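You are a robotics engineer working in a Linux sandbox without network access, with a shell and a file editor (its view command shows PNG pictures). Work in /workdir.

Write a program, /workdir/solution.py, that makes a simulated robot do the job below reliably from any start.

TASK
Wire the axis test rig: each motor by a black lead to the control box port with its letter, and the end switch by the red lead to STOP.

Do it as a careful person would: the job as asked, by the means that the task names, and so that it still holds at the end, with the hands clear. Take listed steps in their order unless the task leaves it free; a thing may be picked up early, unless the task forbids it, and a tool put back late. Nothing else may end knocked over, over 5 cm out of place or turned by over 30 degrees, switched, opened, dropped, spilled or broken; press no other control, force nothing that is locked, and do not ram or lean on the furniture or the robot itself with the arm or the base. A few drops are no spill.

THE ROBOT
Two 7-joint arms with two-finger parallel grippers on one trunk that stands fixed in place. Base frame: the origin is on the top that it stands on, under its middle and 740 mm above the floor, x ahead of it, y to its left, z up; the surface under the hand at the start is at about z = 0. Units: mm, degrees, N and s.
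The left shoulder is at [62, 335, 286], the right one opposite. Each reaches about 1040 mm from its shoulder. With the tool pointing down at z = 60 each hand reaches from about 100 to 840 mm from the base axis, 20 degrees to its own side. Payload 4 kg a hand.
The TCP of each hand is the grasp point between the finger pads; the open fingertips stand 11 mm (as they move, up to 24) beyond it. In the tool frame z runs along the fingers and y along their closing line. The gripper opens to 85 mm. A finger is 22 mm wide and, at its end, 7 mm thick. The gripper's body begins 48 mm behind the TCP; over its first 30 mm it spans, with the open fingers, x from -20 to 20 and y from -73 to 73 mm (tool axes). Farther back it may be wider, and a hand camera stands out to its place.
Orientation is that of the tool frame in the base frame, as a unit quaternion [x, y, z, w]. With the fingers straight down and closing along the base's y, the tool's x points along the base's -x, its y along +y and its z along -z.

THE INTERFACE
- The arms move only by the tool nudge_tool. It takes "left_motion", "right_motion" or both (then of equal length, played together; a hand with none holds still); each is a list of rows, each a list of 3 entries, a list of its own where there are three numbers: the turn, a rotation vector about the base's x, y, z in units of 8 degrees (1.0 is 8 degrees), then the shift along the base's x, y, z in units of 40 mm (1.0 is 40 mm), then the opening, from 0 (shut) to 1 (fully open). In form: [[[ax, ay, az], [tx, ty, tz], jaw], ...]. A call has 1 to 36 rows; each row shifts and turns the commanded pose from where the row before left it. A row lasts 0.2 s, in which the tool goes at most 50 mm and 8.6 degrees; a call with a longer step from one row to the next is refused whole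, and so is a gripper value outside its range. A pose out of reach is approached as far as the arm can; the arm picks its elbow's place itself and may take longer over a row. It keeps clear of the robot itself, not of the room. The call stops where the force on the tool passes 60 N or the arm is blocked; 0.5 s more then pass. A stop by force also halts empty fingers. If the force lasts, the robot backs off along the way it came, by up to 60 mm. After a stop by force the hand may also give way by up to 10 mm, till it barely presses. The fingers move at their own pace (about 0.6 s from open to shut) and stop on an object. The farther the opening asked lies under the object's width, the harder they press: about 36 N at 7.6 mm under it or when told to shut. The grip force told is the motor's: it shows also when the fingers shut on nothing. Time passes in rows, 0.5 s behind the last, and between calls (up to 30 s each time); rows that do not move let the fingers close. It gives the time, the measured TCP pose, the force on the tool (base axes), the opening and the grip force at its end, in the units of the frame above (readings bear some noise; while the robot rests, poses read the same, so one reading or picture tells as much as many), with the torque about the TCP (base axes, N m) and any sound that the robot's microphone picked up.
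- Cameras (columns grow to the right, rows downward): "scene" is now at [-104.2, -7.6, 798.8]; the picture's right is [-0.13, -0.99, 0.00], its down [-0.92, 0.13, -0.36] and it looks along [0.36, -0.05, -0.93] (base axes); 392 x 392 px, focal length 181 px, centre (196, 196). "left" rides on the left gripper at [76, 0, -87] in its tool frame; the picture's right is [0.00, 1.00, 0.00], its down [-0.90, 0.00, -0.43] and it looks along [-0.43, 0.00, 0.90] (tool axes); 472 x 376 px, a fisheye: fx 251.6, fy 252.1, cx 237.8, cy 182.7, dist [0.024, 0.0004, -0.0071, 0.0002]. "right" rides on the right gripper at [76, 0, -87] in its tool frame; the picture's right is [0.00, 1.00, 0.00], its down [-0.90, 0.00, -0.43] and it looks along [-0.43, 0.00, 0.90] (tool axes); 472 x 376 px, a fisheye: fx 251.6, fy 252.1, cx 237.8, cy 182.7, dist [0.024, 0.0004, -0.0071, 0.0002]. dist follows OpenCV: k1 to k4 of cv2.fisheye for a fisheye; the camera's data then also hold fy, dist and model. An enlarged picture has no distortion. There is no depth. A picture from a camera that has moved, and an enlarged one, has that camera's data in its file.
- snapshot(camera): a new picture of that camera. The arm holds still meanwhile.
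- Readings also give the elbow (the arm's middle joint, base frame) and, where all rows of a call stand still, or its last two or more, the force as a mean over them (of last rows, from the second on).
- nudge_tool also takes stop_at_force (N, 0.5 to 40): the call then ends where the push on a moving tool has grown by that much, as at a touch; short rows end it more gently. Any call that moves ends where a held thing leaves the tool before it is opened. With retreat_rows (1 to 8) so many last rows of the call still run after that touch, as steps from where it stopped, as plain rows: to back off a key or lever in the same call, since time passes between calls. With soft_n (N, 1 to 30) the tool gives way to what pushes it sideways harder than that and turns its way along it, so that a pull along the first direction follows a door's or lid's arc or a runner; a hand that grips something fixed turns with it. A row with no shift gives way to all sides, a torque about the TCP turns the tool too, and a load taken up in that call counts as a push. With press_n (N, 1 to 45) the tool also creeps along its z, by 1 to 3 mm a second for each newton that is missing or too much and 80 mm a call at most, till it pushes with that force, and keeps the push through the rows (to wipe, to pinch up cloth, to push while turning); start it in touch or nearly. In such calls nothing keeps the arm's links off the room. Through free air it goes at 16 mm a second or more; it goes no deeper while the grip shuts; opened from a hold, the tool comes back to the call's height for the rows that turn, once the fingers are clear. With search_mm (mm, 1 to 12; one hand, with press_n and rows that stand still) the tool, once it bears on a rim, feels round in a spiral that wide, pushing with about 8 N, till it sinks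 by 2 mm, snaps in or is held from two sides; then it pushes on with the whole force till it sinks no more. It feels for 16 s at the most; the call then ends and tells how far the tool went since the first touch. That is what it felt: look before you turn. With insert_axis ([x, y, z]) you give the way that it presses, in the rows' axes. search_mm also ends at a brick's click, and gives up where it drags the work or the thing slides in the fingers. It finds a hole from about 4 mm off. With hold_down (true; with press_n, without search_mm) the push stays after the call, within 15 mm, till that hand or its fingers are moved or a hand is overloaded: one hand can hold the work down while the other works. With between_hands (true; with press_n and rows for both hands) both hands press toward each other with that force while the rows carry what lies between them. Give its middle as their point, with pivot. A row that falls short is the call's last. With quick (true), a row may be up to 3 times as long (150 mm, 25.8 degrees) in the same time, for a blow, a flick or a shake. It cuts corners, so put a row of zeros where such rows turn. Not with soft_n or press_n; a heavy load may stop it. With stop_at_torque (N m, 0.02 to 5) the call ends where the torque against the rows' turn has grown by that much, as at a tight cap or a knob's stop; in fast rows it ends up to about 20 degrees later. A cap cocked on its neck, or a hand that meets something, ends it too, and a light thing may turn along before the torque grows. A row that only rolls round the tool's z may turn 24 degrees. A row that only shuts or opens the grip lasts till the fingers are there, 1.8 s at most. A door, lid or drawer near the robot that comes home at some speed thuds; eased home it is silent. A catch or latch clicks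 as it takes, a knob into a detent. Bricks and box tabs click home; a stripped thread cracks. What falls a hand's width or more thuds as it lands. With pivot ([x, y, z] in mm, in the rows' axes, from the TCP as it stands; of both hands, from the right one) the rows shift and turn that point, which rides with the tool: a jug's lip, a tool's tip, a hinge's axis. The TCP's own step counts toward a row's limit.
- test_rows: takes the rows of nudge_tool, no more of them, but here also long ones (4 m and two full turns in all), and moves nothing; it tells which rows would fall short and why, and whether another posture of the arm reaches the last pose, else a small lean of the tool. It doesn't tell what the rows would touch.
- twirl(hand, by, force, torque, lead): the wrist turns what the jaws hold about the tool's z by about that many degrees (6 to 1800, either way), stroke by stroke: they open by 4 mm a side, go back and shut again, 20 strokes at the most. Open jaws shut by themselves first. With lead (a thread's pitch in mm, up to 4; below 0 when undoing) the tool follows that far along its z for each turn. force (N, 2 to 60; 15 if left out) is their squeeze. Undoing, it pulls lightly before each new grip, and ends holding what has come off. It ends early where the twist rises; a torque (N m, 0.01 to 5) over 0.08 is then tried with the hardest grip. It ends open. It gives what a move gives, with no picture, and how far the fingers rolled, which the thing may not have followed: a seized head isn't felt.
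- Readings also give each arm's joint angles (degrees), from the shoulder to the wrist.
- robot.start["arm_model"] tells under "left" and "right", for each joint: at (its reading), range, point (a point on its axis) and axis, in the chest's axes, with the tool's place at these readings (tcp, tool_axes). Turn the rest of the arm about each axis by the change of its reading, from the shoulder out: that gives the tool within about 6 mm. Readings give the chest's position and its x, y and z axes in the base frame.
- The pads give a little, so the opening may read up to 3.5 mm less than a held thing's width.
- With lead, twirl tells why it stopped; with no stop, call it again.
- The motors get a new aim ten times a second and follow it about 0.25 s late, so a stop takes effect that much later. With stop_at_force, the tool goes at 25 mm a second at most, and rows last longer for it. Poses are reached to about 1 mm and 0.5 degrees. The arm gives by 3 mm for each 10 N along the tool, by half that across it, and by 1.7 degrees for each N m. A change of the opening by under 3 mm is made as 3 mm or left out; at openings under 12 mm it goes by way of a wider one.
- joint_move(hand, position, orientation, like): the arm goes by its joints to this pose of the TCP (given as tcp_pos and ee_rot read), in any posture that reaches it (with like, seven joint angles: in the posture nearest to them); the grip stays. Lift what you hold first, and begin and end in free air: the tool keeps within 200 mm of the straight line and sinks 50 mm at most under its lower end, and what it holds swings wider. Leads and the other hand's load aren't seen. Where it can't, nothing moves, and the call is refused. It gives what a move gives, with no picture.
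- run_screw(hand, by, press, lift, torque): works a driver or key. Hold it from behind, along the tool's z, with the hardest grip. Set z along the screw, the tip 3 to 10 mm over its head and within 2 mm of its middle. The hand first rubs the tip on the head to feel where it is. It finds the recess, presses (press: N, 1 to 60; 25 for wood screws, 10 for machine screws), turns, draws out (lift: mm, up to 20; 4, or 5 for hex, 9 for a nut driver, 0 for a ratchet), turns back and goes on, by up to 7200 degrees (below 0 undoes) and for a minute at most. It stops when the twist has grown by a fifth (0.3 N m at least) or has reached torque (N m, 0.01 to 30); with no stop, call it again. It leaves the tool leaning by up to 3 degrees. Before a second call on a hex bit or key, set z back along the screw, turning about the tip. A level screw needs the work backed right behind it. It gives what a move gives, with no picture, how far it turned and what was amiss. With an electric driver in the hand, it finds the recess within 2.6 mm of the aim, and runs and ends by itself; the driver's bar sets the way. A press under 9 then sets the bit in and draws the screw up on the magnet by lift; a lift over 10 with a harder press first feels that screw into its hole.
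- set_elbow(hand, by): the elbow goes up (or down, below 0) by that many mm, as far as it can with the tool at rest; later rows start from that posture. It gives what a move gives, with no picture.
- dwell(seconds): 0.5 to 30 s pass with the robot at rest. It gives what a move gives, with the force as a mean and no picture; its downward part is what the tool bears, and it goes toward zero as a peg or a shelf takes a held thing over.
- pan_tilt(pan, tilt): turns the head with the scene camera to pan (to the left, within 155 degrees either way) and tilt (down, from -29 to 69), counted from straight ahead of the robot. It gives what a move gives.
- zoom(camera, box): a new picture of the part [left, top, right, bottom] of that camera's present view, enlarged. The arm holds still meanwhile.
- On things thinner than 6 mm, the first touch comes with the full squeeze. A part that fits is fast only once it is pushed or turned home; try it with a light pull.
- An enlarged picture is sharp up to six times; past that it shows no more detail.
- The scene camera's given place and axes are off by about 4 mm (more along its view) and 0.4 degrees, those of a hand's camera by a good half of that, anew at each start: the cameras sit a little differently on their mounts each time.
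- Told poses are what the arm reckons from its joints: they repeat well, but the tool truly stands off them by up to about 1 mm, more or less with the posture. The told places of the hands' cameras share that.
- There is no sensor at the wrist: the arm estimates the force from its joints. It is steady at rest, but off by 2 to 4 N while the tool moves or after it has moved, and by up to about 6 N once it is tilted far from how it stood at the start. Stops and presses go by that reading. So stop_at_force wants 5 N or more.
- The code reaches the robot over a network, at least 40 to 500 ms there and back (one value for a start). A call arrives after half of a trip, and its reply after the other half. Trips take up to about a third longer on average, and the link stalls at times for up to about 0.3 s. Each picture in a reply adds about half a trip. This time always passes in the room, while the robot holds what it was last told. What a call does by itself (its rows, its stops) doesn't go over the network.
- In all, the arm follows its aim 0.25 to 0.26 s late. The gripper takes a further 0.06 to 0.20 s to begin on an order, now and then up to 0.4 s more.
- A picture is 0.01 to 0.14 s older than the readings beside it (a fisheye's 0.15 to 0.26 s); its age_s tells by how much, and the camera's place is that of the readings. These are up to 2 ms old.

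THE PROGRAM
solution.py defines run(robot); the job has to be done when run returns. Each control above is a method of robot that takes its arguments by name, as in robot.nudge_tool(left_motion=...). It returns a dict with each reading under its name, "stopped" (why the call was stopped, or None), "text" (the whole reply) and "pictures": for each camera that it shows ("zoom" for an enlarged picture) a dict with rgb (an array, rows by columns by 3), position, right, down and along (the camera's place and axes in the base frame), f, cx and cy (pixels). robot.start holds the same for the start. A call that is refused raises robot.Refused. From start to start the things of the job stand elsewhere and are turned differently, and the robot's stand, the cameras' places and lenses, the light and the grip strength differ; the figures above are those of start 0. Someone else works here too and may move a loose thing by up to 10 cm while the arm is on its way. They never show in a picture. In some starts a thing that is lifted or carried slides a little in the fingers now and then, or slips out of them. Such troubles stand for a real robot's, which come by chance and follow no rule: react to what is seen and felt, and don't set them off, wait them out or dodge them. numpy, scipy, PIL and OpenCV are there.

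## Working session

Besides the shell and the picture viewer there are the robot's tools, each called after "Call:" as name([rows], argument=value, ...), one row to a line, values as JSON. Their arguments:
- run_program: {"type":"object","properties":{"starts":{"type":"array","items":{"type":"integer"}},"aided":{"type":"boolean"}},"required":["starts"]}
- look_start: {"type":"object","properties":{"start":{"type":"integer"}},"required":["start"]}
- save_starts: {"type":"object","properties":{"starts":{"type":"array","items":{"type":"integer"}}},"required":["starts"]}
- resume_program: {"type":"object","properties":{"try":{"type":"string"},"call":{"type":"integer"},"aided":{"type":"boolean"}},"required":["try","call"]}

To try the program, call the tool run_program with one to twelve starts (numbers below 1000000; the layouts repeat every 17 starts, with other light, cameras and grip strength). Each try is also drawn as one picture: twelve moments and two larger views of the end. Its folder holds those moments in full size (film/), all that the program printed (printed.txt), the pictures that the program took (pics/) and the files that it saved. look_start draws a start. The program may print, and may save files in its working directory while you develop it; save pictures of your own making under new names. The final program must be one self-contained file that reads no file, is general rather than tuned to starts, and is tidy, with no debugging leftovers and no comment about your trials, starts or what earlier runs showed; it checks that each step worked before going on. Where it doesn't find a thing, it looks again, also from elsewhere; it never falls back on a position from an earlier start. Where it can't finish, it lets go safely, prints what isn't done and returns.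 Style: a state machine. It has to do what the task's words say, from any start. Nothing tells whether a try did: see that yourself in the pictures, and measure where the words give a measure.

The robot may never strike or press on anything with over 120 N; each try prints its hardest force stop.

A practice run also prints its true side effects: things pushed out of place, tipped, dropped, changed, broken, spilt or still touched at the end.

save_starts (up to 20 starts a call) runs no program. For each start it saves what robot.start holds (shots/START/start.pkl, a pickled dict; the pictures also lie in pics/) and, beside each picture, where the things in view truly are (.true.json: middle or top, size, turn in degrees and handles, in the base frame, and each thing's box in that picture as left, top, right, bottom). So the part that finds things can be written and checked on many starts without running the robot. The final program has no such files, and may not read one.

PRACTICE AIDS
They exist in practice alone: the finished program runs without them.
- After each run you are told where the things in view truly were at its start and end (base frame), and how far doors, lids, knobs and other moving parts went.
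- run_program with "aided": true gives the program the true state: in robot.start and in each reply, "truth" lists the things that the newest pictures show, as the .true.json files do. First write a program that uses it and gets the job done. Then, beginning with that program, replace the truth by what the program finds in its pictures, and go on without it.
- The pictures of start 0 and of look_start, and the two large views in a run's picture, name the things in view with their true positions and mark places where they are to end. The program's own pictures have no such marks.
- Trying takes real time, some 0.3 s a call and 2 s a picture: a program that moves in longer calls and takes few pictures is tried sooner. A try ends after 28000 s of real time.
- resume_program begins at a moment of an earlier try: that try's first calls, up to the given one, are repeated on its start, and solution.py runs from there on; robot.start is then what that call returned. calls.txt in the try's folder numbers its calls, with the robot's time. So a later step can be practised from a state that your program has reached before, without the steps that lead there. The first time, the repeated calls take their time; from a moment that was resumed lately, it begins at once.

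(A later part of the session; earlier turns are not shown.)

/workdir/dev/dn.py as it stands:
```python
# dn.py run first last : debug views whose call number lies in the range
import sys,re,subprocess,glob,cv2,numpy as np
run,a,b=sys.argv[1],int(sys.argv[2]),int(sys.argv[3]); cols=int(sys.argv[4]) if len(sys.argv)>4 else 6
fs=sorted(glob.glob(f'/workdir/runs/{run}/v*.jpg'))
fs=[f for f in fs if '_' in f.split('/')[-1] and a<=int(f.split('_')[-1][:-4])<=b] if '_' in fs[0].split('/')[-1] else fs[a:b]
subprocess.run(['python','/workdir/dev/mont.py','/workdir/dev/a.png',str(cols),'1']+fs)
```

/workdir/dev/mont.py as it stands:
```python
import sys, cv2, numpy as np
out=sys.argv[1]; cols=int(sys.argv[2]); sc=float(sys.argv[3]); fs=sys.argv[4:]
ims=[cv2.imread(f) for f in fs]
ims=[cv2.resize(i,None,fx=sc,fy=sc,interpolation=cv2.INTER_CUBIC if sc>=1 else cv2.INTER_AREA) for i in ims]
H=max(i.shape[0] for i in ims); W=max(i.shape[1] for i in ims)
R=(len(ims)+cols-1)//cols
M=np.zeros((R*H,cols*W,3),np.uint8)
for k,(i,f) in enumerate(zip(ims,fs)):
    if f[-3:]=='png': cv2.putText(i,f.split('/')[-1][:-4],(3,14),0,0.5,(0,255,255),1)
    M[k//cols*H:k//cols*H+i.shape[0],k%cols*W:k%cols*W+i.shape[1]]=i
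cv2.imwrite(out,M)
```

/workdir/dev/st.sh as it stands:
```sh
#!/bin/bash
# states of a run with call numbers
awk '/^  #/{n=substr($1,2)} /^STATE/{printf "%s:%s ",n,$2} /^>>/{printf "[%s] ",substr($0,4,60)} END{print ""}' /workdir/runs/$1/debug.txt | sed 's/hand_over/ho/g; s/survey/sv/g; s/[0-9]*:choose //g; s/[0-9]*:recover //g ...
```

Call:
run_program(starts=[100,101,102,103,104,105,106,107,108,109,111], aided=false)

```text
start 100: the program ran to its end; ended at 1398 s after 721 calls; force stops 0; side effects: none; picture: runs/034_start100/film.png
truly, at the start (base frame, mm): black motor lead middle [443.0, 181.0, 6.0]; motor plug middle [416.0, 273.0, 6.0], turned 51.0 degrees; motor plug middle [455.0, 278.0, 6.0], turned 45.0 degrees; black motor lead middle [502.0, 164.0, 19.0]; motor plug middle [512.0, 258.0, 6.0], turned -173.0 degrees; motor plug middle [551.0, 249.0, 6.0], turned 111.0 degrees; black motor lead middle [145.0, -220.0, 16.0]; motor plug middle [208.0, -170.0, 6.0], turned 177.0 degrees; motor plug middle [228.0, -205.0, 6.0], turned -103.0 degrees; red switch lead middle [343.0, 78.0, 5.0]; switch plug middle [327.0, 174.0, 6.0], turned 34.0 degrees; switch plug middle [367.0, 174.0, 6.0], turned 39.0 degrees; axis test rig middle [167.0, 56.0, 34.0], turned -85.0 degrees; orange t-shirt middle [245.0, -393.0, 30.0], its own corners (two of the hem, then the upper outer ends) [[266.0, -316.0, 2.0], [216.0, -382.0, 5.0], [159.0, -381.0, 1.0], [334.0, -338.0, 1.0]], the middle of its top edge [220.0, -491.0, 9.0], 18% lying open
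truly, at the end (base frame, mm): black motor lead middle [171.0, 97.0, 92.0]; motor plug middle [232.0, 92.0, 67.0], turned -86.0 degrees; motor plug middle [139.0, 163.0, 79.0], turned -85.0 degrees; black motor lead middle [178.0, -35.0, 114.0]; motor plug middle [152.0, 18.0, 79.0], turned 96.0 degrees; motor plug middle [237.0, 32.0, 67.0], turned -86.0 degrees; black motor lead middle [207.0, 50.0, 115.0]; motor plug middle [227.0, 151.0, 67.0], turned 95.0 degrees; motor plug middle [160.0, -52.0, 80.0], turned -85.0 degrees; red switch lead middle [184.0, 53.0, 98.0]; switch plug middle [136.0, 89.0, 61.0], turned -85.0 degrees; switch plug middle [243.0, -27.0, 67.0], turned 95.0 degrees; orange t-shirt middle [245.0, -393.0, 30.0], its own corners (two of the hem, then the upper outer ends) [[266.0, -316.0, 2.0], [216.0, -382.0, 5.0], [159.0, -381.0, 1.0], [334.0, -338.0, 1.0]], the middle of its top edge [220.0, -491.0, 9.0], 18% lying open; yellow towel middle [247.0, 606.0, 19.0], its own corners [[304.0, 553.0, 1.0], [344.0, 627.0, 1.0], [125.0, 639.0, 1.0], [177.0, 476.0, 1.0]], 27% lying open; orange terminal plug middle [312.0, 766.0, 18.0], turned -90.0 degrees; memory stick middle [268.0, 766.0, 28.0], turned -90.0 degrees
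All leads are wired.
cpu 169.7 calls 721 MB 371

start 101: the program ran to its end; ended at 1516 s after 761 calls; force stops 0; side effects: none; picture: runs/034_start101/film.png
truly, at the start (base frame, mm): black motor lead middle [439.0, 124.0, 6.0]; motor plug middle [418.0, 219.0, 6.0], turned 45.0 degrees; motor plug middle [457.0, 221.0, 6.0], turned 46.0 degrees; black motor lead middle [530.0, 118.0, 5.0]; motor plug middle [500.0, 210.0, 6.0], turned 52.0 degrees; motor plug middle [540.0, 216.0, 6.0], turned 56.0 degrees; black motor lead middle [56.0, -228.0, 4.0]; motor plug middle [132.0, -168.0, 6.0], turned -17.0 degrees; motor plug middle [151.0, -204.0, 6.0], turned -11.0 degrees; red switch lead middle [307.0, 287.0, 10.0]; switch plug middle [296.0, 375.0, 6.0], turned -176.0 degrees; switch plug middle [337.0, 376.0, 6.0], turned 0.0 degrees; axis test rig middle [195.0, 88.0, 34.0], turned -74.0 degrees; orange t-shirt middle [245.0, -393.0, 30.0], its own corners (two of the hem, then the upper outer ends) [[266.0, -316.0, 2.0], [216.0, -382.0, 5.0], [159.0, -381.0, 1.0], [334.0, -338.0, 1.0]], the middle of its top edge [220.0, -491.0, 9.0], 18% lying open
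truly, at the end (base frame, mm): black motor lead middle [186.0, 124.0, 97.0]; motor plug middle [252.0, 136.0, 67.0], turned -76.0 degrees; motor plug middle [148.0, 188.0, 79.0], turned -74.0 degrees; black motor lead middle [199.0, 89.0, 126.0]; motor plug middle [208.0, -21.0, 79.0], turned -76.0 degrees; motor plug middle [236.0, 193.0, 67.0], turned 107.0 degrees; black motor lead middle [229.0, 21.0, 111.0]; motor plug middle [268.0, 78.0, 67.0], turned -74.0 degrees; motor plug middle [188.0, 49.0, 79.0], turned -72.0 degrees; red switch lead middle [223.0, 59.0, 112.0]; switch plug middle [285.0, 20.0, 67.0], turned -72.0 degrees; switch plug middle [158.0, 115.0, 61.0], turned 107.0 degrees; orange t-shirt middle [245.0, -393.0, 30.0], its own corners (two of the hem, then the upper outer ends) [[266.0, -316.0, 2.0], [216.0, -382.0, 5.0], [159.0, -381.0, 1.0], [334.0, -338.0, 1.0]], the middle of its top edge [220.0, -491.0, 9.0], 18% lying open; yellow towel middle [247.0, 606.0, 19.0], its own corners [[304.0, 553.0, 1.0], [344.0, 627.0, 1.0], [125.0, 639.0, 1.0], [177.0, 476.0, 1.0]], 27% lying open; orange terminal plug middle [312.0, 766.0, 18.0], turned -90.0 degrees; memory stick middle [268.0, 766.0, 28.0], turned -90.0 degrees
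All leads are wired.
cpu 176.4 calls 761 MB 369

start 102: the program ran to its end; ended at 2088 s after 924 calls; force stops 0; side effects: none; picture: runs/034_start102/film.png
truly, at the start (base frame, mm): black motor lead middle [63.0, -110.0, 11.0]; motor plug middle [75.0, -208.0, 6.0], turned -15.0 degrees; motor plug middle [35.0, -203.0, 6.0], turned 79.0 degrees; black motor lead middle [5.0, -199.0, 14.0]; motor plug middle [-12.0, -295.0, 6.0], turned 2.0 degrees; motor plug middle [-49.0, -279.0, 6.0], turned -73.0 degrees; black motor lead middle [419.0, 231.0, 6.0]; motor plug middle [342.0, 173.0, 6.0], turned 161.0 degrees; motor plug middle [323.0, 209.0, 6.0], turned 161.0 degrees; red switch lead middle [178.0, -171.0, 13.0]; switch plug middle [164.0, -193.0, 6.0], turned 71.0 degrees; switch plug middle [126.0, -181.0, 6.0], turned 27.0 degrees; axis test rig middle [354.0, -158.0, 34.0], turned 101.0 degrees; orange t-shirt middle [256.0, 393.0, 30.0], its own corners (two of the hem, then the upper outer ends) [[235.0, 316.0, 2.0], [284.0, 382.0, 5.0], [341.0, 381.0, 1.0], [166.0, 338.0, 1.0]], the middle of its top edge [280.0, 491.0, 9.0], 18% lying open
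truly, at the end (base frame, mm): black motor lead middle [0.0, -140.0, 9.0]; motor plug middle [72.0, -210.0, 6.0], turned 7.0 degrees; motor plug middle [-8.0, -248.0, 6.0], turned -84.0 degrees; black motor lead middle [268.0, -237.0, 56.0]; motor plug middle [292.0, -201.0, 67.0], turned -80.0 degrees; motor plug middle [231.0, -188.0, 19.0], turned -72.0 degrees; black motor lead middle [349.0, -170.0, 95.0]; motor plug middle [281.0, -142.0, 68.0], turned 99.0 degrees; motor plug middle [364.0, -120.0, 79.0], turned -79.0 degrees; red switch lead middle [206.0, -206.0, 12.0]; switch plug middle [186.0, -223.0, 7.0], turned 136.0 degrees; switch plug middle [156.0, -205.0, 6.0], turned -79.0 degrees; folded orange t-shirt middle [401.0, 613.0, 31.0], turned 91.0 degrees; folded orange t-shirt middle [395.0, 606.0, 10.0], turned 89.0 degrees; orange t-shirt middle [256.0, 393.0, 30.0], its own corners (two of the hem, then the upper outer ends) [[235.0, 316.0, 2.0], [284.0, 382.0, 5.0], [341.0, 381.0, 1.0], [166.0, 338.0, 1.0]], the middle of its top edge [280.0, 491.0, 9.0], 18% lying open; yellow towel middle [253.0, -606.0, 19.0], its own corners [[196.0, -553.0, 1.0], [156.0, -627.0, 1.0], [375.0, -639.0, 1.0], [322.0, -476.0, 1.0]], 27% lying open
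insert: the plug does not go in
pick_up: the fingers came down on something
pick_up: the fingers came down on something
find_none: no white plug is to be had
find_none: no white plug is to be had
fetch: the fingers missed the stray plug
fetch: the fingers missed the stray plug
fetch: the fingers missed the stray plug
lay_down: there is no place that the left arm can get to
lay_down: there is no place that the left arm can get to
lay_down: there is no place that the left arm can get to
lay_down: there is no place that the left arm can get to
Not done: 5 plugs are not in their sockets.
cpu 179.1 calls 924 MB 467

start 103: the program ran to its end; ended at 4320 s after 1975 calls; force stops 0; side effects: none; picture: runs/034_start103/film.png
truly, at the start (base frame, mm): black motor lead middle [49.0, 176.0, 17.0]; motor plug middle [77.0, 83.0, 6.0], turned -123.0 degrees; motor plug middle [38.0, 86.0, 6.0], turned 117.0 degrees; black motor lead middle [-31.0, 189.0, 17.0]; motor plug middle [-9.0, 95.0, 6.0], turned 10.0 degrees; black motor lead middle [475.0, 512.0, 5.0]; motor plug middle [385.0, 477.0, 6.0], turned 145.0 degrees; motor plug middle [377.0, 515.0, 6.0], turned 149.0 degrees; red switch lead middle [173.0, 21.0, 11.0]; switch plug middle [156.0, -6.0, 6.0], turned 68.0 degrees; switch plug middle [118.0, 8.0, 6.0], turned 57.0 degrees; axis test rig middle [364.0, 182.0, 34.0], turned 112.0 degrees; orange t-shirt middle [256.0, 693.0, 30.0], its own corners (two of the hem, then the upper outer ends) [[235.0, 616.0, 2.0], [284.0, 682.0, 5.0], [341.0, 681.0, 1.0], [166.0, 638.0, 1.0]], the middle of its top edge [280.0, 791.0, 9.0], 18% lying open; folded orange t-shirt middle [401.0, 913.0, 31.0], turned 91.0 degrees; folded orange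 t-shirt middle [395.0, 906.0, 10.0], turned 89.0 degrees
truly, at the end (base frame, mm): black motor lead middle [389.0, 148.0, 86.0]; motor plug middle [313.0, 128.0, 67.0], turned -66.0 degrees; black motor lead middle [328.0, 188.0, 93.0]; motor plug middle [342.0, 288.0, 79.0], turned -66.0 degrees; motor plug middle [335.0, 73.0, 67.0], turned 111.0 degrees; black motor lead middle [321.0, 156.0, 83.0]; motor plug middle [290.0, 184.0, 67.0], turned 111.0 degrees; motor plug middle [369.0, 222.0, 79.0], turned -68.0 degrees; red switch lead middle [348.0, 188.0, 78.0]; switch plug middle [403.0, 158.0, 62.0], turned -67.0 degrees; switch plug middle [269.0, 240.0, 67.0], turned -67.0 degrees; red fuse middle [272.0, -518.0, 16.0], turned 90.0 degrees; blue fuse middle [272.0, -466.0, 16.0], turned 90.0 degrees; memory stick middle [232.0, -466.0, 28.0], turned 90.0 degrees; grey relay middle [232.0, -518.0, 23.0], turned 90.0 degrees; green terminal plug middle [188.0, -518.0, 18.0], turned 90.0 degrees
hand_over: the plug has slid too far in the fingers
insert: the plug does not go in
insert: the plug does not go in
lay_down: the left arm did not arrive (stopped in row 2 (left hand): the force on the tool changed by as much as was asked; the commanded pose now lies on the row's line, as far along as the tool got)
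lay_down: the left arm did not arrive (stopped in row 3 (left hand): the force on the tool changed by as much as was asked; the commanded pose now lies on the row's line, as far along as the tool got)
lay_down: the left arm did not arrive (stopped in row 2 (left hand): the force on the tool changed by as much as was asked; the commanded pose now lies on the row's line, as far along as the tool got)
find_none: no red plug is to be had
fetch: the fingers missed the stray plug
fetch: the fingers missed the stray plug
fetch: the fingers missed the stray plug
fetch: the fingers missed the stray plug
fetch: what the fingers have grabbed does not come up
fetch: what the fingers have grabbed does not come up
fetch: the fingers missed the stray plug
fetch: the fingers missed the stray plug
Not done: 1 plugs are not in their sockets.
cpu 330.6 calls 1975 MB 464

start 104: the program ran to its end; ended at 2381 s after 1147 calls; force stops 0; side effects: none; picture: runs/034_start104/film.png
truly, at the start (base frame, mm): black motor lead middle [78.0, -122.0, 21.0]; motor plug middle [77.0, -150.0, 6.0], turned 103.0 degrees; motor plug middle [38.0, -160.0, 6.0], turned -45.0 degrees; black motor lead middle [-61.0, -150.0, 6.0]; motor plug middle [-10.0, -233.0, 6.0], turned -116.0 degrees; motor plug middle [-47.0, -248.0, 6.0], turned -115.0 degrees; black motor lead middle [360.0, 83.0, 4.0]; motor plug middle [273.0, 127.0, 6.0], turned 97.0 degrees; motor plug middle [297.0, 158.0, 6.0], turned 103.0 degrees; red switch lead middle [178.0, -135.0, 13.0]; switch plug middle [187.0, -223.0, 6.0], turned -26.0 degrees; switch plug middle [146.0, -221.0, 6.0], turned -168.0 degrees; yellow towel middle [253.0, -606.0, 19.0], its own corners [[196.0, -553.0,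 1.0], [156.0, -627.0, 1.0], [375.0, -639.0, 1.0], [322.0, -476.0, 1.0]], 27% lying open; axis test rig middle [356.0, -159.0, 34.0], turned 70.0 degrees; blue fuse middle [272.0, -766.0, 16.0], turned 90.0 degrees
truly, at the end (base frame, mm): black motor lead middle [311.0, -207.0, 89.0]; motor plug middle [282.0, -164.0, 67.0], turned 72.0 degrees; motor plug middle [337.0, -267.0, 79.0], turned -108.0 degrees; black motor lead middle [306.0, -123.0, 93.0]; motor plug middle [409.0, -64.0, 79.0], turned -109.0 degrees; motor plug middle [261.0, -220.0, 67.0], turned 71.0 degrees; black motor lead middle [353.0, -171.0, 97.0]; motor plug middle [302.0, -108.0, 67.0], turned 68.0 degrees; motor plug middle [385.0, -131.0, 79.0], turned -111.0 degrees; red switch lead middle [326.0, -140.0, 111.0]; switch plug middle [370.0, -202.0, 61.0], turned 71.0 degrees; switch plug middle [323.0, -51.0, 67.0], turned 69.0 degrees; folded orange t-shirt middle [401.0, 613.0, 31.0], turned 91.0 degrees; folded orange t-shirt middle [395.0, 606.0, 10.0], turned 89.0 degrees; orange t-shirt middle [256.0, 393.0, 30.0], its own corners (two of the hem, then the upper outer ends) [[235.0, 316.0, 2.0], [284.0, 382.0, 5.0], [341.0, 381.0, 1.0], [166.0, 338.0, 1.0]], the middle of its top edge [280.0, 491.0, 9.0], 18% lying open; yellow towel middle [253.0, -606.0, 19.0], its own corners [[196.0, -553.0, 1.0], [156.0, -627.0, 1.0], [375.0, -639.0, 1.0], [322.0, -476.0, 1.0]], 27% lying open
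measure: the plug's outline is unclear
measure: the plug's outline is unclear
hand_over: the plug is not to be made out in the fingers
hand_over: the plug has slid too far in the fingers
All leads are wired.
cpu 244.9 calls 1147 MB 377

start 105: the program ran to its end; ended at 2419 s after 1056 calls; force stops 0; side effects: none; picture: runs/034_start105/film.png
truly, at the start (base frame, mm): black motor lead middle [466.0, -12.0, 5.0]; motor plug middle [424.0, 77.0, 6.0], turned 172.0 degrees; motor plug middle [463.0, 85.0, 6.0], turned 143.0 degrees; black motor lead middle [503.0, 7.0, 11.0]; motor plug middle [504.0, 106.0, 6.0], turned 124.0 degrees; motor plug middle [542.0, 95.0, 6.0], turned 117.0 degrees; black motor lead middle [6.0, -234.0, 5.0]; motor plug middle [84.0, -201.0, 6.0], turned 80.0 degrees; motor plug middle [101.0, -237.0, 6.0], turned 6.0 degrees; red switch lead middle [347.0, 47.0, 16.0]; switch plug middle [344.0, 131.0, 6.0], turned 177.0 degrees; switch plug middle [384.0, 127.0, 6.0], turned -5.0 degrees; axis test rig middle [196.0, 37.0, 34.0], turned -85.0 degrees; orange t-shirt middle [245.0, -493.0, 30.0], its own corners (two of the hem, then the upper outer ends) [[266.0, -416.0, 2.0], [216.0, -482.0, 5.0], [159.0, -481.0, 1.0], [334.0, -438.0, 1.0]], the middle of its top edge [220.0, -591.0, 9.0], 18% lying open
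truly, at the end (base frame, mm): black motor lead middle [200.0, -7.0, 74.0]; motor plug middle [266.0, 13.0, 67.0], turned -85.0 degrees; motor plug middle [182.0, -1.0, 79.0], turned 97.0 degrees; black motor lead middle [188.0, 71.0, 102.0]; motor plug middle [261.0, 73.0, 67.0], turned -87.0 degrees; motor plug middle [169.0, 143.0, 79.0], turned -85.0 degrees; black motor lead middle [218.0, 34.0, 120.0]; motor plug middle [255.0, 132.0, 68.0], turned -86.0 degrees; motor plug middle [188.0, -73.0, 79.0], turned -87.0 degrees; red switch lead middle [197.0, -7.0, 124.0]; switch plug middle [165.0, 70.0, 61.0], turned -83.0 degrees; switch plug middle [272.0, -47.0, 67.0], turned -85.0 degrees; orange t-shirt middle [245.0, -493.0, 30.0], its own corners (two of the hem, then the upper outer ends) [[266.0, -416.0, 2.0], [216.0, -482.0, 5.0], [159.0, -481.0, 1.0], [334.0, -438.0, 1.0]], the middle of its top edge [220.0, -591.0, 9.0], 18% lying open; yellow towel middle [247.0, 506.0, 19.0], its own corners [[304.0, 453.0, 1.0], [344.0, 527.0, 1.0], [125.0, 539.0, 1.0], [177.0, 376.0, 1.0]], 27% lying open; orange terminal plug middle [312.0, 666.0, 18.0], turned -90.0 degrees; memory stick middle [268.0, 666.0, 28.0], turned -90.0 degrees
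pick_up: the left arm did not arrive (stopped in row 7 (left hand): the held thing left the tool; the commanded pose is now the measured one)
pick_up: the left arm did not arrive (stopped in row 6 (left hand): the held thing left the tool; the commanded pose is now the measured one)
hand_over: the plug is not to be made out in the fingers
hand_over: the plug is not to be made out in the fingers
insert: the plug does not go in
pick_up: the plug has been moved
All leads are wired.
cpu 250.4 calls 1056 MB 449

start 106: the program ran to its end; ended at 2219 s after 937 calls; force stops 0; side effects: none; picture: runs/034_start106/film.png
truly, at the start (base frame, mm): black motor lead middle [435.0, 142.0, 8.0]; motor plug middle [416.0, 237.0, 6.0], turned 46.0 degrees; motor plug middle [456.0, 237.0, 6.0], turned 23.0 degrees; black motor lead middle [518.0, 123.0, 5.0]; motor plug middle [512.0, 220.0, 6.0], turned 37.0 degrees; motor plug middle [552.0, 215.0, 6.0], turned 41.0 degrees; black motor lead middle [-4.0, -225.0, 10.0]; motor plug middle [79.0, -215.0, 6.0], turned 67.0 degrees; motor plug middle [87.0, -255.0, 6.0], turned -13.0 degrees; red switch lead middle [403.0, 58.0, 9.0]; switch plug middle [355.0, 144.0, 6.0], turned -173.0 degrees; switch plug middle [394.0, 155.0, 6.0], turned 110.0 degrees; orange t-shirt middle [245.0, -443.0, 30.0], its own corners (two of the hem, then the upper outer ends) [[266.0, -366.0, 2.0], [216.0, -432.0, 5.0], [159.0, -431.0, 1.0], [334.0, -388.0, 1.0]], the middle of its top edge [220.0, -541.0, 9.0], 18% lying open; axis test rig middle [180.0, 6.0, 34.0], turned -93.0 degrees
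truly, at the end (base frame, mm): black motor lead middle [181.0, 37.0, 106.0]; motor plug middle [249.0, 32.0, 67.0], turned -94.0 degrees; motor plug middle [167.0, 114.0, 79.0], turned -91.0 degrees; black motor lead middle [204.0, 10.0, 93.0]; motor plug middle [160.0, -29.0, 79.0], turned 86.0 degrees; motor plug middle [246.0, -27.0, 67.0], turned -94.0 degrees; black motor lead middle [202.0, -4.0, 116.0]; motor plug middle [252.0, 92.0, 67.0], turned -92.0 degrees; motor plug middle [157.0, -101.0, 79.0], turned -94.0 degrees; red switch lead middle [231.0, 2.0, 121.0]; switch plug middle [154.0, 43.0, 61.0], turned 87.0 degrees; switch plug middle [244.0, -87.0, 67.0], turned -93.0 degrees; orange t-shirt middle [245.0, -443.0, 30.0], its own corners (two of the hem, then the upper outer ends) [[266.0, -366.0, 2.0], [216.0, -432.0, 5.0], [159.0, -431.0, 1.0], [334.0, -388.0, 1.0]], the middle of its top edge [220.0, -541.0, 9.0], 18% lying open; yellow towel middle [247.0, 556.0, 19.0], its own corners [[304.0, 503.0, 1.0], [344.0, 577.0, 1.0], [125.0, 589.0, 1.0], [177.0, 426.0, 1.0]], 27% lying open; orange terminal plug middle [312.0, 716.0, 18.0], turned -90.0 degrees; memory stick middle [268.0, 716.0, 28.0], turned -90.0 degrees
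pick_up: the arm can't get down to the plug
pick_up: the arm can't get down to the plug
pick_up: the arm can't get down to the plug
All leads are wired.
cpu 199.9 calls 937 MB 382

start 107: the program ran to its end; ended at 1531 s after 688 calls; force stops 0; side effects: none; picture: runs/034_start107/film.png
truly, at the start (base frame, mm): black motor lead middle [437.0, 81.0, 12.0]; motor plug middle [420.0, 176.0, 6.0], turned 41.0 degrees; motor plug middle [460.0, 176.0, 6.0], turned 15.0 degrees; black motor lead middle [577.0, 97.0, 16.0]; motor plug middle [512.0, 170.0, 6.0], turned -142.0 degrees; motor plug middle [548.0, 188.0, 6.0], turned 150.0 degrees; black motor lead middle [20.0, -217.0, 7.0]; motor plug middle [97.0, -171.0, 6.0], turned 86.0 degrees; motor plug middle [115.0, -208.0, 6.0], turned 1.0 degrees; red switch lead middle [396.0, 142.0, 4.0]; switch plug middle [347.0, 227.0, 6.0], turned -167.0 degrees; switch plug middle [385.0, 240.0, 6.0], turned 178.0 degrees; axis test rig middle [189.0, 51.0, 34.0], turned -80.0 degrees; orange t-shirt middle [245.0, -493.0, 30.0], its own corners (two of the hem, then the upper outer ends) [[266.0, -416.0, 2.0], [216.0, -482.0, 5.0], [159.0, -481.0, 1.0], [334.0, -438.0, 1.0]], the middle of its top edge [220.0, -591.0, 9.0], 18% lying open
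truly, at the end (base frame, mm): black motor lead middle [216.0, -23.0, 113.0]; motor plug middle [179.0, 12.0, 79.0], turned -80.0 degrees; motor plug middle [261.0, 34.0, 67.0], turned -80.0 degrees; black motor lead middle [187.0, 44.0, 101.0]; motor plug middle [191.0, -59.0, 79.0], turned -82.0 degrees; motor plug middle [240.0, 152.0, 67.0], turned -82.0 degrees; black motor lead middle [179.0, 87.0, 100.0]; motor plug middle [152.0, 154.0, 79.0], turned -81.0 degrees; motor plug middle [250.0, 93.0, 67.0], turned -81.0 degrees; red switch lead middle [213.0, 26.0, 137.0]; switch plug middle [155.0, 81.0, 61.0], turned 100.0 degrees; switch plug middle [272.0, -25.0, 67.0], turned -80.0 degrees; orange t-shirt middle [245.0, -493.0, 30.0], its own corners (two of the hem, then the upper outer ends) [[266.0, -416.0, 2.0], [216.0, -482.0, 5.0], [159.0, -481.0, 1.0], [334.0, -438.0, 1.0]], the middle of its top edge [220.0, -591.0, 9.0], 18% lying open; yellow towel middle [247.0, 506.0, 19.0], its own corners [[304.0, 453.0, 1.0], [344.0, 527.0, 1.0], [125.0, 539.0, 1.0], [177.0, 376.0, 1.0]], 27% lying open; orange terminal plug middle [312.0, 666.0, 18.0], turned -90.0 degrees; memory stick middle [268.0, 666.0, 28.0], turned -90.0 degrees
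All leads are wired.
cpu 173.0 calls 688 MB 368

start 108: the program ran to its end; ended at 1835 s after 876 calls; force stops 0; side effects: none; picture: runs/034_start108/film.png
truly, at the start (base frame, mm): black motor lead middle [437.0, 83.0, 7.0]; motor plug middle [417.0, 171.0, 6.0], turned 156.0 degrees; motor plug middle [457.0, 176.0, 6.0], turned 71.0 degrees; black motor lead middle [552.0, -8.0, 4.0]; motor plug middle [497.0, 72.0, 6.0], turned 68.0 degrees; motor plug middle [534.0, 89.0, 6.0], turned 74.0 degrees; black motor lead middle [74.0, -174.0, 3.0]; motor plug middle [166.0, -151.0, 6.0], turned -174.0 degrees; motor plug middle [171.0, -190.0, 6.0], turned 37.0 degrees; red switch lead middle [351.0, 45.0, 8.0]; switch plug middle [342.0, 103.0, 6.0], turned -88.0 degrees; switch plug middle [382.0, 105.0, 6.0], turned 34.0 degrees; axis test rig middle [185.0, 72.0, 34.0], turned -79.0 degrees; orange t-shirt middle [245.0, -493.0, 30.0], its own corners (two of the hem, then the upper outer ends) [[266.0, -416.0, 2.0], [216.0, -482.0, 5.0], [159.0, -481.0, 1.0], [334.0, -438.0, 1.0]], the middle of its top edge [220.0, -591.0, 9.0], 18% lying open
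truly, at the end (base frame, mm): black motor lead middle [203.0, 38.0, 73.0]; motor plug middle [171.0, 35.0, 79.0], turned -80.0 degrees; motor plug middle [254.0, 59.0, 67.0], turned -80.0 degrees; black motor lead middle [206.0, 170.0, 121.0]; motor plug middle [140.0, 177.0, 79.0], turned 102.0 degrees; motor plug middle [241.0, 117.0, 67.0], turned -76.0 degrees; black motor lead middle [211.0, 65.0, 88.0]; motor plug middle [186.0, -35.0, 79.0], turned -80.0 degrees; motor plug middle [228.0, 176.0, 67.0], turned 101.0 degrees; red switch lead middle [193.0, 28.0, 106.0]; switch plug middle [146.0, 103.0, 61.0], turned 101.0 degrees; switch plug middle [266.0, 0.0, 67.0], turned -80.0 degrees; orange t-shirt middle [245.0, -493.0, 30.0], its own corners (two of the hem, then the upper outer ends) [[266.0, -416.0, 2.0], [216.0, -482.0, 5.0], [159.0, -481.0, 1.0], [334.0, -438.0, 1.0]], the middle of its top edge [220.0, -591.0, 9.0], 18% lying open; yellow towel middle [247.0, 506.0, 19.0], its own corners [[304.0, 453.0, 1.0], [344.0, 527.0, 1.0], [125.0, 539.0, 1.0], [177.0, 376.0, 1.0]], 27% lying open; orange terminal plug middle [312.0, 666.0, 18.0], turned -90.0 degrees; black terminal plug middle [354.0, 692.0, 18.0], turned -90.0 degrees
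carry: the arm can't take the plug to the socket
insert: the plug does not go in
All leads are wired.
cpu 212.1 calls 876 MB 358

start 109: the program ran to its end; ended at 2206 s after 983 calls; force stops 0; side effects: none; picture: runs/034_start109/film.png
truly, at the start (base frame, mm): black motor lead middle [450.0, 257.0, 15.0]; motor plug middle [441.0, 325.0, 6.0], turned -158.0 degrees; motor plug middle [481.0, 328.0, 6.0], turned -60.0 degrees; black motor lead middle [573.0, 120.0, 4.0]; motor plug middle [514.0, 197.0, 6.0], turned 72.0 degrees; motor plug middle [549.0, 216.0, 6.0], turned 80.0 degrees; black motor lead middle [0.0, -119.0, 12.0]; motor plug middle [77.0, -162.0, 6.0], turned 16.0 degrees; motor plug middle [54.0, -196.0, 6.0], turned -90.0 degrees; red switch lead middle [363.0, 201.0, 10.0]; switch plug middle [303.0, 266.0, 6.0], turned -72.0 degrees; switch plug middle [341.0, 279.0, 6.0], turned 110.0 degrees; axis test rig middle [178.0, 52.0, 34.0], turned -83.0 degrees; yellow towel middle [247.0, 606.0, 19.0], its own corners [[304.0, 553.0, 1.0], [344.0, 627.0, 1.0], [125.0, 639.0, 1.0], [177.0, 476.0, 1.0]], 27% lying open
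truly, at the end (base frame, mm): black motor lead middle [196.0, 64.0, 86.0]; motor plug middle [246.0, 35.0, 67.0], turned 100.0 degrees; motor plug middle [162.0, 16.0, 80.0], turned -80.0 degrees; black motor lead middle [159.0, 110.0, 88.0]; motor plug middle [237.0, 94.0, 67.0], turned -83.0 degrees; motor plug middle [141.0, 160.0, 79.0], turned -81.0 degrees; black motor lead middle [226.0, 42.0, 96.0]; motor plug middle [228.0, 153.0, 67.0], turned 98.0 degrees; motor plug middle [172.0, -54.0, 79.0], turned 99.0 degrees; red switch lead middle [183.0, 49.0, 84.0]; switch plug middle [142.0, 86.0, 61.0], turned 98.0 degrees; switch plug middle [255.0, -24.0, 67.0], turned 99.0 degrees; orange t-shirt middle [245.0, -393.0, 30.0], its own corners (two of the hem, then the upper outer ends) [[266.0, -316.0, 2.0], [216.0, -382.0, 5.0], [159.0, -381.0, 1.0], [334.0, -338.0, 1.0]], the middle of its top edge [220.0, -491.0, 9.0], 18% lying open; yellow towel middle [247.0, 606.0, 19.0], its own corners [[304.0, 553.0, 1.0], [344.0, 627.0, 1.0], [125.0, 639.0, 1.0], [177.0, 476.0, 1.0]], 27% lying open; orange terminal plug middle [312.0, 766.0, 18.0], turned -90.0 degrees; memory stick middle [268.0, 766.0, 28.0], turned -90.0 degrees
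insert: the plug does not go in
All leads are wired.
cpu 201.7 calls 983 MB 392

start 111: the program ran to its end; ended at 2582 s after 1305 calls; force stops 0; side effects: none; picture: runs/034_start111/film.png
truly, at the start (base frame, mm): black motor lead middle [96.0, -166.0, 12.0]; motor plug middle [78.0, -221.0, 6.0], turned 74.0 degrees; motor plug middle [39.0, -212.0, 6.0], turned 169.0 degrees; black motor lead middle [-27.0, -183.0, 16.0]; motor plug middle [-2.0, -261.0, 6.0], turned 92.0 degrees; motor plug middle [-41.0, -268.0, 6.0], turned -105.0 degrees; black motor lead middle [309.0, 166.0, 15.0]; motor plug middle [228.0, 121.0, 6.0], turned 151.0 degrees; motor plug middle [211.0, 157.0, 6.0], turned 122.0 degrees; red switch lead middle [165.0, -211.0, 17.0]; switch plug middle [162.0, -260.0, 6.0], turned -14.0 degrees; switch plug middle [122.0, -254.0, 6.0], turned -145.0 degrees; axis test rig middle [345.0, -158.0, 34.0], turned 119.0 degrees
truly, at the end (base frame, mm): black motor lead middle [344.0, -184.0, 92.0]; motor plug middle [413.0, -244.0, 79.0], turned 121.0 degrees; motor plug middle [300.0, -216.0, 67.0], turned -63.0 degrees; black motor lead middle [345.0, -323.0, 66.0]; motor plug middle [430.0, -292.0, 9.0], turned -148.0 degrees; motor plug middle [329.0, -269.0, 67.0], turned -61.0 degrees; black motor lead middle [265.0, -109.0, 95.0]; motor plug middle [271.0, -164.0, 67.0], turned 117.0 degrees; motor plug middle [344.0, -117.0, 79.0], turned 119.0 degrees; red switch lead middle [164.0, -211.0, 16.0]; switch plug middle [162.0, -260.0, 6.0], turned -19.0 degrees; switch plug middle [119.0, -256.0, 6.0], turned -143.0 degrees; folded orange t-shirt middle [400.0, 613.0, 31.0], turned 91.0 degrees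; folded orange t-shirt middle [395.0, 607.0, 10.0], turned 89.0 degrees; orange t-shirt middle [255.0, 393.0, 30.0], its own corners (two of the hem, then the upper outer ends) [[234.0, 316.0, 2.0], [284.0, 382.0, 5.0], [341.0, 381.0, 1.0], [166.0, 338.0, 1.0]], the middle of its top edge [280.0, 492.0, 9.0], 18% lying open; yellow towel middle [253.0, -606.0, 19.0], its own corners [[196.0, -553.0, 1.0], [156.0, -627.0, 1.0], [375.0, -639.0, 1.0], [322.0, -476.0, 1.0]], 27% lying open
measure: there is no plug where one was seen
hand_over: the plug is not to be made out in the fingers
fetch: the fingers missed the stray plug
fetch: the fingers missed the stray plug
pick_up: the fingers closed to 0.0 mm, not on the plug alone
fetch: the fingers missed the stray plug
pick_up: the fingers closed to 0.0 mm, not on the plug alone
fetch: the left arm has no posture for this
measure: the plug lies awkwardly for this hand
fetch: the left arm has no posture for this
pick_up: the fingers closed to 0.0 mm, not on the plug alone
fetch: the left arm has no posture for this
fetch: the fingers missed the stray plug
fetch: the fingers missed the stray plug
Not done: 3 plugs are not in their sockets.
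cpu 258.6 calls 1305 MB 466
```

```bash
cd /workdir; for r in 102 103 111; do echo "== $r"; grep -h '^HANG' runs/034_start$r/debug.txt | cut -c1-70 | awk '{printf "%s ", substr($2,1,5)} END{print ""}'; dev/st.sh 034_start$r; done
```

```text
== 102
286.0 282.0 260.0 
:find_rig 51:sv 58:me 66:pu 76:pr 78:size_up 85:ho 106:carry 116:aim 119:in 125:rel 129:sv 139:me 147:pu 157:pr 159:ho 179:carry 181:aim 184:in 193:rel 197:sv 207:me 215:pu 225:pr 227:size_up 234:ho 254:carry 264:aim 267:in [in: the plug does not go in] 283:lay_down 294:sv 303:me 311:pu 321:pr 324:size_up 331:ho 352:carry 362:aim 365:in 371:rel 375:sv 385:me 393:pu 403:lay_down 413:sv 423:me 431:pu 441:lay_down 451:sv 460:me 468:pu [pu: the fingers came down on something] 485:sv 492:search 528:me 536:pu [pu: the fingers came down on something] 553:sv 560:search 595:me 603:pu 613:lay_down 623:sv 632:search 667:fetch 667:find_none [find_none: no white plug is to be had] 667:sv 674:search 709:fetch 709:find_none [find_none: no white plug is to be had] 709:sv 716:search 753:fetch [fetch: the fingers missed the stray plug] 768:sv 775:search 811:fetch [fetch: the fingers missed the stray plug] 827:sv 834:search 868:fetch [fetch: the fingers missed the stray plug] 883:sv 890:me 898:pu 908:lay_down [lay_down: there is no place that the left arm can get to] 908:lay_down [lay_down: there is no place that the left arm can get to] 908:lay_down [lay_down: there is no place that the left arm can get to] 908:lay_down [lay_down: there is no place that the left arm can get to] 917:sv [Not done: 5 plugs are not in their sockets.] [cpu 179.1 calls 924 MB 467] 
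== 103
0 330.0 276.0 252 52 270.0 
:find_rig 53:sv 60:me 69:pu 79:pr 81:size_up 88:trail 90:pinch 101:pull 115:lay_down 125:sv 135:me 143:pu 153:pr 155:size_up 162:ho 183:carry 192:aim 195:in 202:rel 206:sv 216:me 224:pu 234:pr 236:ho 257:carry 259:aim 262:sweep 265:aim 268:sweep 271:aim 274:in 285:rel 289:sv 299:me 307:pu 317:pr 319:size_up 326:ho 346:carry 355:aim 358:in 367:rel 371:sv 380:find_rig 424:look_over 431:me 439:pu 452:pr 454:ho 475:carry 477:aim 480:in 488:rel 492:sv 502:find_rig 544:look_over 551:me 559:pu 569:lay_down 580:sv 590:find_rig 634:look_over 641:me 649:pu 659:pr 661:size_up 668:ho 688:carry 697:aim 700:in 709:rel 713:sv 723:find_rig 766:look_over 773:me 781:pu 791:pr 793:ho 814:carry 816:aim 819:in 828:rel 832:sv 842:find_rig 884:look_over 891:me 899:pu 909:pr 911:size_up 918:trail 920:pinch 933:pull 948:lay_down 958:sv 968:find_rig 1010:look_over 1017:me 1025:pu 1035:pr 1037:size_up 1044:ho 1065:carry 1074:aim 1077:in 1085:rel 1089:sv 1099:find_rig 1143:look_over 1150:me 1158:pu 1171:pr 1173:ho [ho: the plug has slid too far in the fingers] 1185:lay_down 1195:sv 1204:find_rig 1247:look_over 1254:me 1262:pu 1275:pr 1277:ho 1298:carry 1300:aim 1303:sweep 1306:aim 1309:sweep 1312:aim 1315:in [in: the plug does not go in] 1329:lay_down 1339:sv 1349:find_rig 1392:look_over 1399:me 1407:pu 1417:pr 1419:ho 1439:carry 1441:aim 1444:in [in: the plug does not go in] 1458:lay_down [lay_down: the left arm did not arrive (stopped in row 2 (lef] 1460:lay_down [lay_down: the left arm did not arrive (stopped in row 3 (lef] 1462:lay_down [lay_down: the left arm did not arrive (stopped in row 2 (lef] 1473:sv 1480:search 1516:fetch 1516:find_none [find_none: no red plug is to be had] 1516:sv 1523:search 1558:fetch [fetch: the fingers missed the stray plug] 1575:sv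 1582:search 1617:fetch [fetch: the fingers missed the stray plug] 1632:sv 1639:search 1671:fetch [fetch: the fingers missed the stray plug] 1687:sv 1694:search 1727:fetch [fetch: the fingers missed the stray plug] 1742:sv 1749:search 1782:fetch [fetch: what the fingers have grabbed does not come up] 1799:sv 1806:search 1839:fetch [fetch: what the fingers have grabbed does not come up] 1855:sv 1862:search 1896:fetch [fetch: the fingers missed the stray plug] 1911:sv 1918:search 1952:fetch [fetch: the fingers missed the stray plug] 1968:sv [Not done: 1 plugs are not in their sockets.] [cpu 330.6 calls 1975 MB 464] 
== 111
280.0 240.0 220.0 
:find_rig 53:sv 60:me 68:pu 78:pr 81:size_up 88:ho 109:carry 118:aim 121:in 133:rel 137:sv 147:me 155:pu 165:pr 167:ho 188:carry 190:aim 193:in 202:rel 206:sv 216:me 224:pu 234:pr 236:size_up 243:ho 262:carry 272:aim 275:in 282:rel 286:sv 296:me [me: there is no plug where one was seen] 309:sv 316:search 353:fetch 361:lay_down 375:sv 385:me 393:pu 403:pr 405:ho 425:carry 428:aim 431:in 439:rel 443:sv 453:me 461:pu 471:lay_down 481:sv 490:me 498:pu 511:pr 513:size_up 520:ho 541:carry 550:aim 553:in 562:rel 566:sv 576:me 584:pu 594:pr 596:ho [ho: the plug is not to be made out in the fingers] 607:lay_down 617:sv 627:search 659:fetch [fetch: the fingers missed the stray plug] 675:sv 682:search 718:fetch [fetch: the fingers missed the stray plug] 734:sv 741:search 778:me 786:pu [pu: the fingers closed to 0.0 mm, not on the plug alone] 804:sv 811:search 847:fetch [fetch: the fingers missed the stray plug] 863:sv 870:search 905:me 914:pu [pu: the fingers closed to 0.0 mm, not on the plug alone] 932:sv 939:search 975:fetch [fetch: the left arm has no posture for this] 975:sv 982:search 1016:me [me: the plug lies awkwardly for this hand] 1029:sv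 1036:search 1069:fetch [fetch: the left arm has no posture for this] 1069:sv 1076:search 1113:me 1121:pu [pu: the fingers closed to 0.0 mm, not on the plug alone] 1139:sv 1146:search 1181:fetch [fetch: the left arm has no posture for this] 1181:sv 1188:search 1223:fetch [fetch: the fingers missed the stray plug] 1239:sv 1246:search 1282:fetch [fetch: the fingers missed the stray plug] 1298:sv [Not done: 3 plugs are not in their sockets.] [cpu 258.6 calls 1305 MB 466] 
```

```bash
cd /workdir; awk '/^  #/{n=substr($1,2)+0} n>=264 && n<=630' runs/034_start102/debug.txt | grep -v '^  #.*\(zoom\|dwell\|every row\)' | grep -v '^BOX\|^STATE \(choose\|recover\|survey\)' | cut -c1-200 | awk '/^  #/{ if ($0 ~ /stopped|heard|fall short/) print; next} {print}' | head -120; python dev/dn.py 034_start102 370 924 7
```

```text
DROP [ 379.5 -421.9  290. ]
STATE aim_plug
FIT held ('right',) [80. 69. 68.] [-0.1  0.  -0. ] [ 0.1 -0.  -0.1]
SLOTSCORE 0.99374664
SLOT [-0.1  0.6  0. ]
STATE insert
START [  2.1   0.  -11.7] [-0.1 -0.3  0.2]
  #271 nudge r {'stop_at_force': 6} t628.8 p[295.5, -202.2, 100.2] F[-2.7, -0.7, 1.6] w16.0 q[31, 17, 16, 137, -28, 29, 110] ['stopped in row 3 (right hand): the force on the tool changed by as muc']
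TOUCH [ 0.9  0.7 -7.2]
PUSH 12 0 False [ 0.9  0.5 -6.7] False
PUSH 18 0 True [ 3.3 -1.2 -3.5] False
PUSH 18 0 False [ 2.9 -1.4 -1.9] False
PUSH 25 0 False [ 2.9 -1.1 -1.4] False
PUSH 25 3 False [ 2.6 -1.  -1.1] False
PUSH 25 -6 False [ 2.9 -0.3 -0.8] False
PUSH 25 9 False [ 3.2 -0.7  1.1] False
PUSH 25 -12 False [ 3.3 -0.6  3.3] False
PUSH 25 6 False [ 2.8 -0.7  4.1] False
  #282 nudge r {'stop_at_force': 9} t674.8 p[292.4, -199.6, 89.2] F[-3.8, -1.6, 0.2] w16.0 q[26, 18, 9, 139, -30, 24, 111] ['stopped in row 3 (right hand): the force on the tool changed by as muc']
>> insert: the plug does not go in
  #283 nudge r {'stop_at_force': 9} t676.2 p[294.7, -198.8, 93.0] F[-0.6, 0.0, 8.7] w16.0 q[26, 18, 9, 139, -29, 25, 110] ['stopped in row 1 (right hand): the force on the tool changed by as muc']
STATE lay_down
TARGET [-30.  67.  56.] [(np.float64(0.0), array([ 379.5, -421.9,  290. ])), (np.float64(-0.17434290587273704), array([ 369. , -394.9,  290. ])), (np.float64(-0.49606711907794176), array([ 235.6, -370
PLUGS [([-8.0, -250.0], 1.0), ([247.0, 102.0], 0.98), ([73.0, -212.0], 0.94)]
PICK left [247.  101.5   5.5] 0.6769460828124174 True
STATE measure
FIT lying (np.float64(0.9863013698630136), array([  0. ,   0. ,   1. ,   0.5,   0.9,  -0. ,  -0.9,   0.5,   0. , 237.4, 107.4,   5.8]))
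STATE pick_up
FIT again 0.9753086419753086 [-0.3 -0.   0. ]
STATE present
STATE size_up
HANG 260.0 true []
STATE hand_over
FIT held ('right', 'left') [61. 77. 75.] [ 1.  -0.8  0.5] [-1.3 -0.6  0.4]
COVERED 8.458962400959171 0.16717217273539356
FIT held ('right', 'left') [53. 70. 68.] [-1.8 -0.6  0.5] [-0.4  0.7  0.1]
STATE carry
DROP [ 373.6 -406.6  270. ]
STATE aim_plug
FIT held ('right',) [73. 48. 47.] [-0. -0. -0.] [ 0.  0. -0.]
SLOTSCORE 0.9932434
SLOT [-1.4  0.1  0. ]
STATE insert
START [  0.2   0.2 -12.6] [-0.3  0.2  0.3]
  #368 nudge r {'stop_at_force': 6} t917.7 p[293.1, -197.8, 97.2] F[1.0, -1.8, -1.2] w16.0 q[15, 19, -18, 135, 14, 28, 57] ['stopped in row 3 (right hand): the force on the tool changed by as muc']
TOUCH [-0.2  0.5 -6.5]
PUSH 12 0 False [ 0.1 -0.1 -3.3] False
  #370 nudge r {'press_n': 18} t923.4 p[292.4, -197.9, 89.8] F[-4.5, -1.2, 20.1] w16.0 q[16, 20, -18, 136, 15, 26, 56] ['heard: snap']
PUSH 18 0 False [-0.1 -0.2  0.9] True
STATE release
TARGET [-107.9  -18.9   68.1] [(0, None)]
PLUGS [([-8.0, -250.0], 1.0), ([73.0, -212.0], 0.91), ([386.0, -342.0], 0.59)]
PICK right [ 386.5 -342.5    5.5] -0.381516534349728 False
STATE measure
FIT lying (np.float64(0.8157894736842105), array([   0.8,   -0.6,    0. ,   -0.2,   -0.2,   -1. ,    0.6,    0.8,   -0.3,  386. , -332.1,    7.9]))
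STATE pick_up
FIT again 0.8918918918918919 [-0.3 -0.1  0.7]
STATE lay_down
  #407 nudge r {'stop_at_force': 7} t1013.0 p[142.1, -156.4, 34.3] F[-0.6, 1.2, -0.1] w11.0 q[58, 33, 4, 137, -16, 28, -47] ['stopped in row 5 (right hand): the force on the tool changed by as muc']
TARGET [-107.9  -18.9   68.1] [(0, None)]
PLUGS [([-8.0, -250.0], 1.0), ([158.0, -173.0], 0.94), ([73.0, -212.0], 0.92)]
PICK left [ 158.5 -173.     5.5] 0.22155770665195418 True
STATE measure
FIT lying (np.float64(0.9), array([  -0.4,    0.9,    0.2,    0.7,    0.4,   -0.6,   -0.6,   -0.1,   -0.8,  149. , -171.1,    9.8]))
STATE pick_up
FIT again 0.8354430379746836 [ 0.6  0.2 -0.1]
STATE lay_down
TARGET [-107.9  -18.9   68.1] [(0, None)]
PLUGS [([-8.0, -250.0], 1.0), ([154.0, -166.0], 0.99), ([73.0, -212.0], 0.95)]
PICK left [ 154.  -165.5    5.5] 0.018851391420703106 True
STATE measure
FIT lying (np.float64(0.9605263157894737), array([  -0.2,    1. ,    0.2,    0.5,    0.3,   -0.8,   -0.8,   -0.1,   -0.6,  142.4, -162. ,    9.4]))
STATE pick_up
FIT again 0.9759036144578314 [1.2 0.5 0.9]
  #476 nudge l {'stop_at_force': 9} t1148.4 p[129.2, -165.4, 37.6] F[1.7, -1.6, 0.7] w22.8 q[64, 62, -54, 89, 66, 76, 33] ['stopped in row 4 (left hand): the force on the tool changed by as much']
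>> pick_up: the fingers came down on something
TARGET [-107.9  -18.9   68.1] [(0, None)]
PLUGS [([-8.0, -250.0], 0.99), ([154.0, -166.0], 0.98), ([73.0, -212.0], 0.92)]
STATE search
PLUGS [([76.0, -209.0], 0.76), ([-2.0, -246.0], 0.75), ([136.0, -162.0], 0.52)]
PICK left [ 136.  -162.5    5.5] -0.017358354509019153 True
STATE measure
FIT lying (np.float64(0.9358974358974359), array([  -0.2,    1. ,    0.1,    0.5,    0.2,   -0.8,   -0.8,   -0.1,   -0.6,  143.9, -161.3,    9.4]))
STATE pick_up
FIT again 1.0 [ 0.1 -0.2  1.1]
  #544 nudge l {'stop_at_force': 9} t1275.5 p[129.9, -164.3, 37.0] F[1.1, 0.1, 3.1] w22.4 q[77, 51, -27, 92, 48, 56, 42] ['stopped in row 4 (left hand): the force on the tool changed by as much']
>> pick_up: the fingers came down on something
TARGET [-107.9  -18.9   68.1] [(0, None)]
PLUGS [([-8.0, -250.0], 1.0), ([154.0, -166.0], 0.99), ([73.0, -212.0], 0.95)]
STATE search
PLUGS [([76.0, -209.0], 0.88), ([-4.0, -246.0], 0.75), ([142.0, -161.0], 0.67), ([30.0, 73.0], 0.65)]
PICK right [ 142.  -161.     5.5] 0.02536820966523956 True
STATE measure
FIT lying (np.float64(0.9113924050632911), array([  -0.2,    1. ,    0.1,    0.5,    0.2,   -0.8,   -0.8,   -0.1,   -0.6,  141.8, -162.5,    9.3]))
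STATE pick_up
FIT again 0.9493670886075949 [-0.4 -0.2  0.8]
STATE lay_down
```

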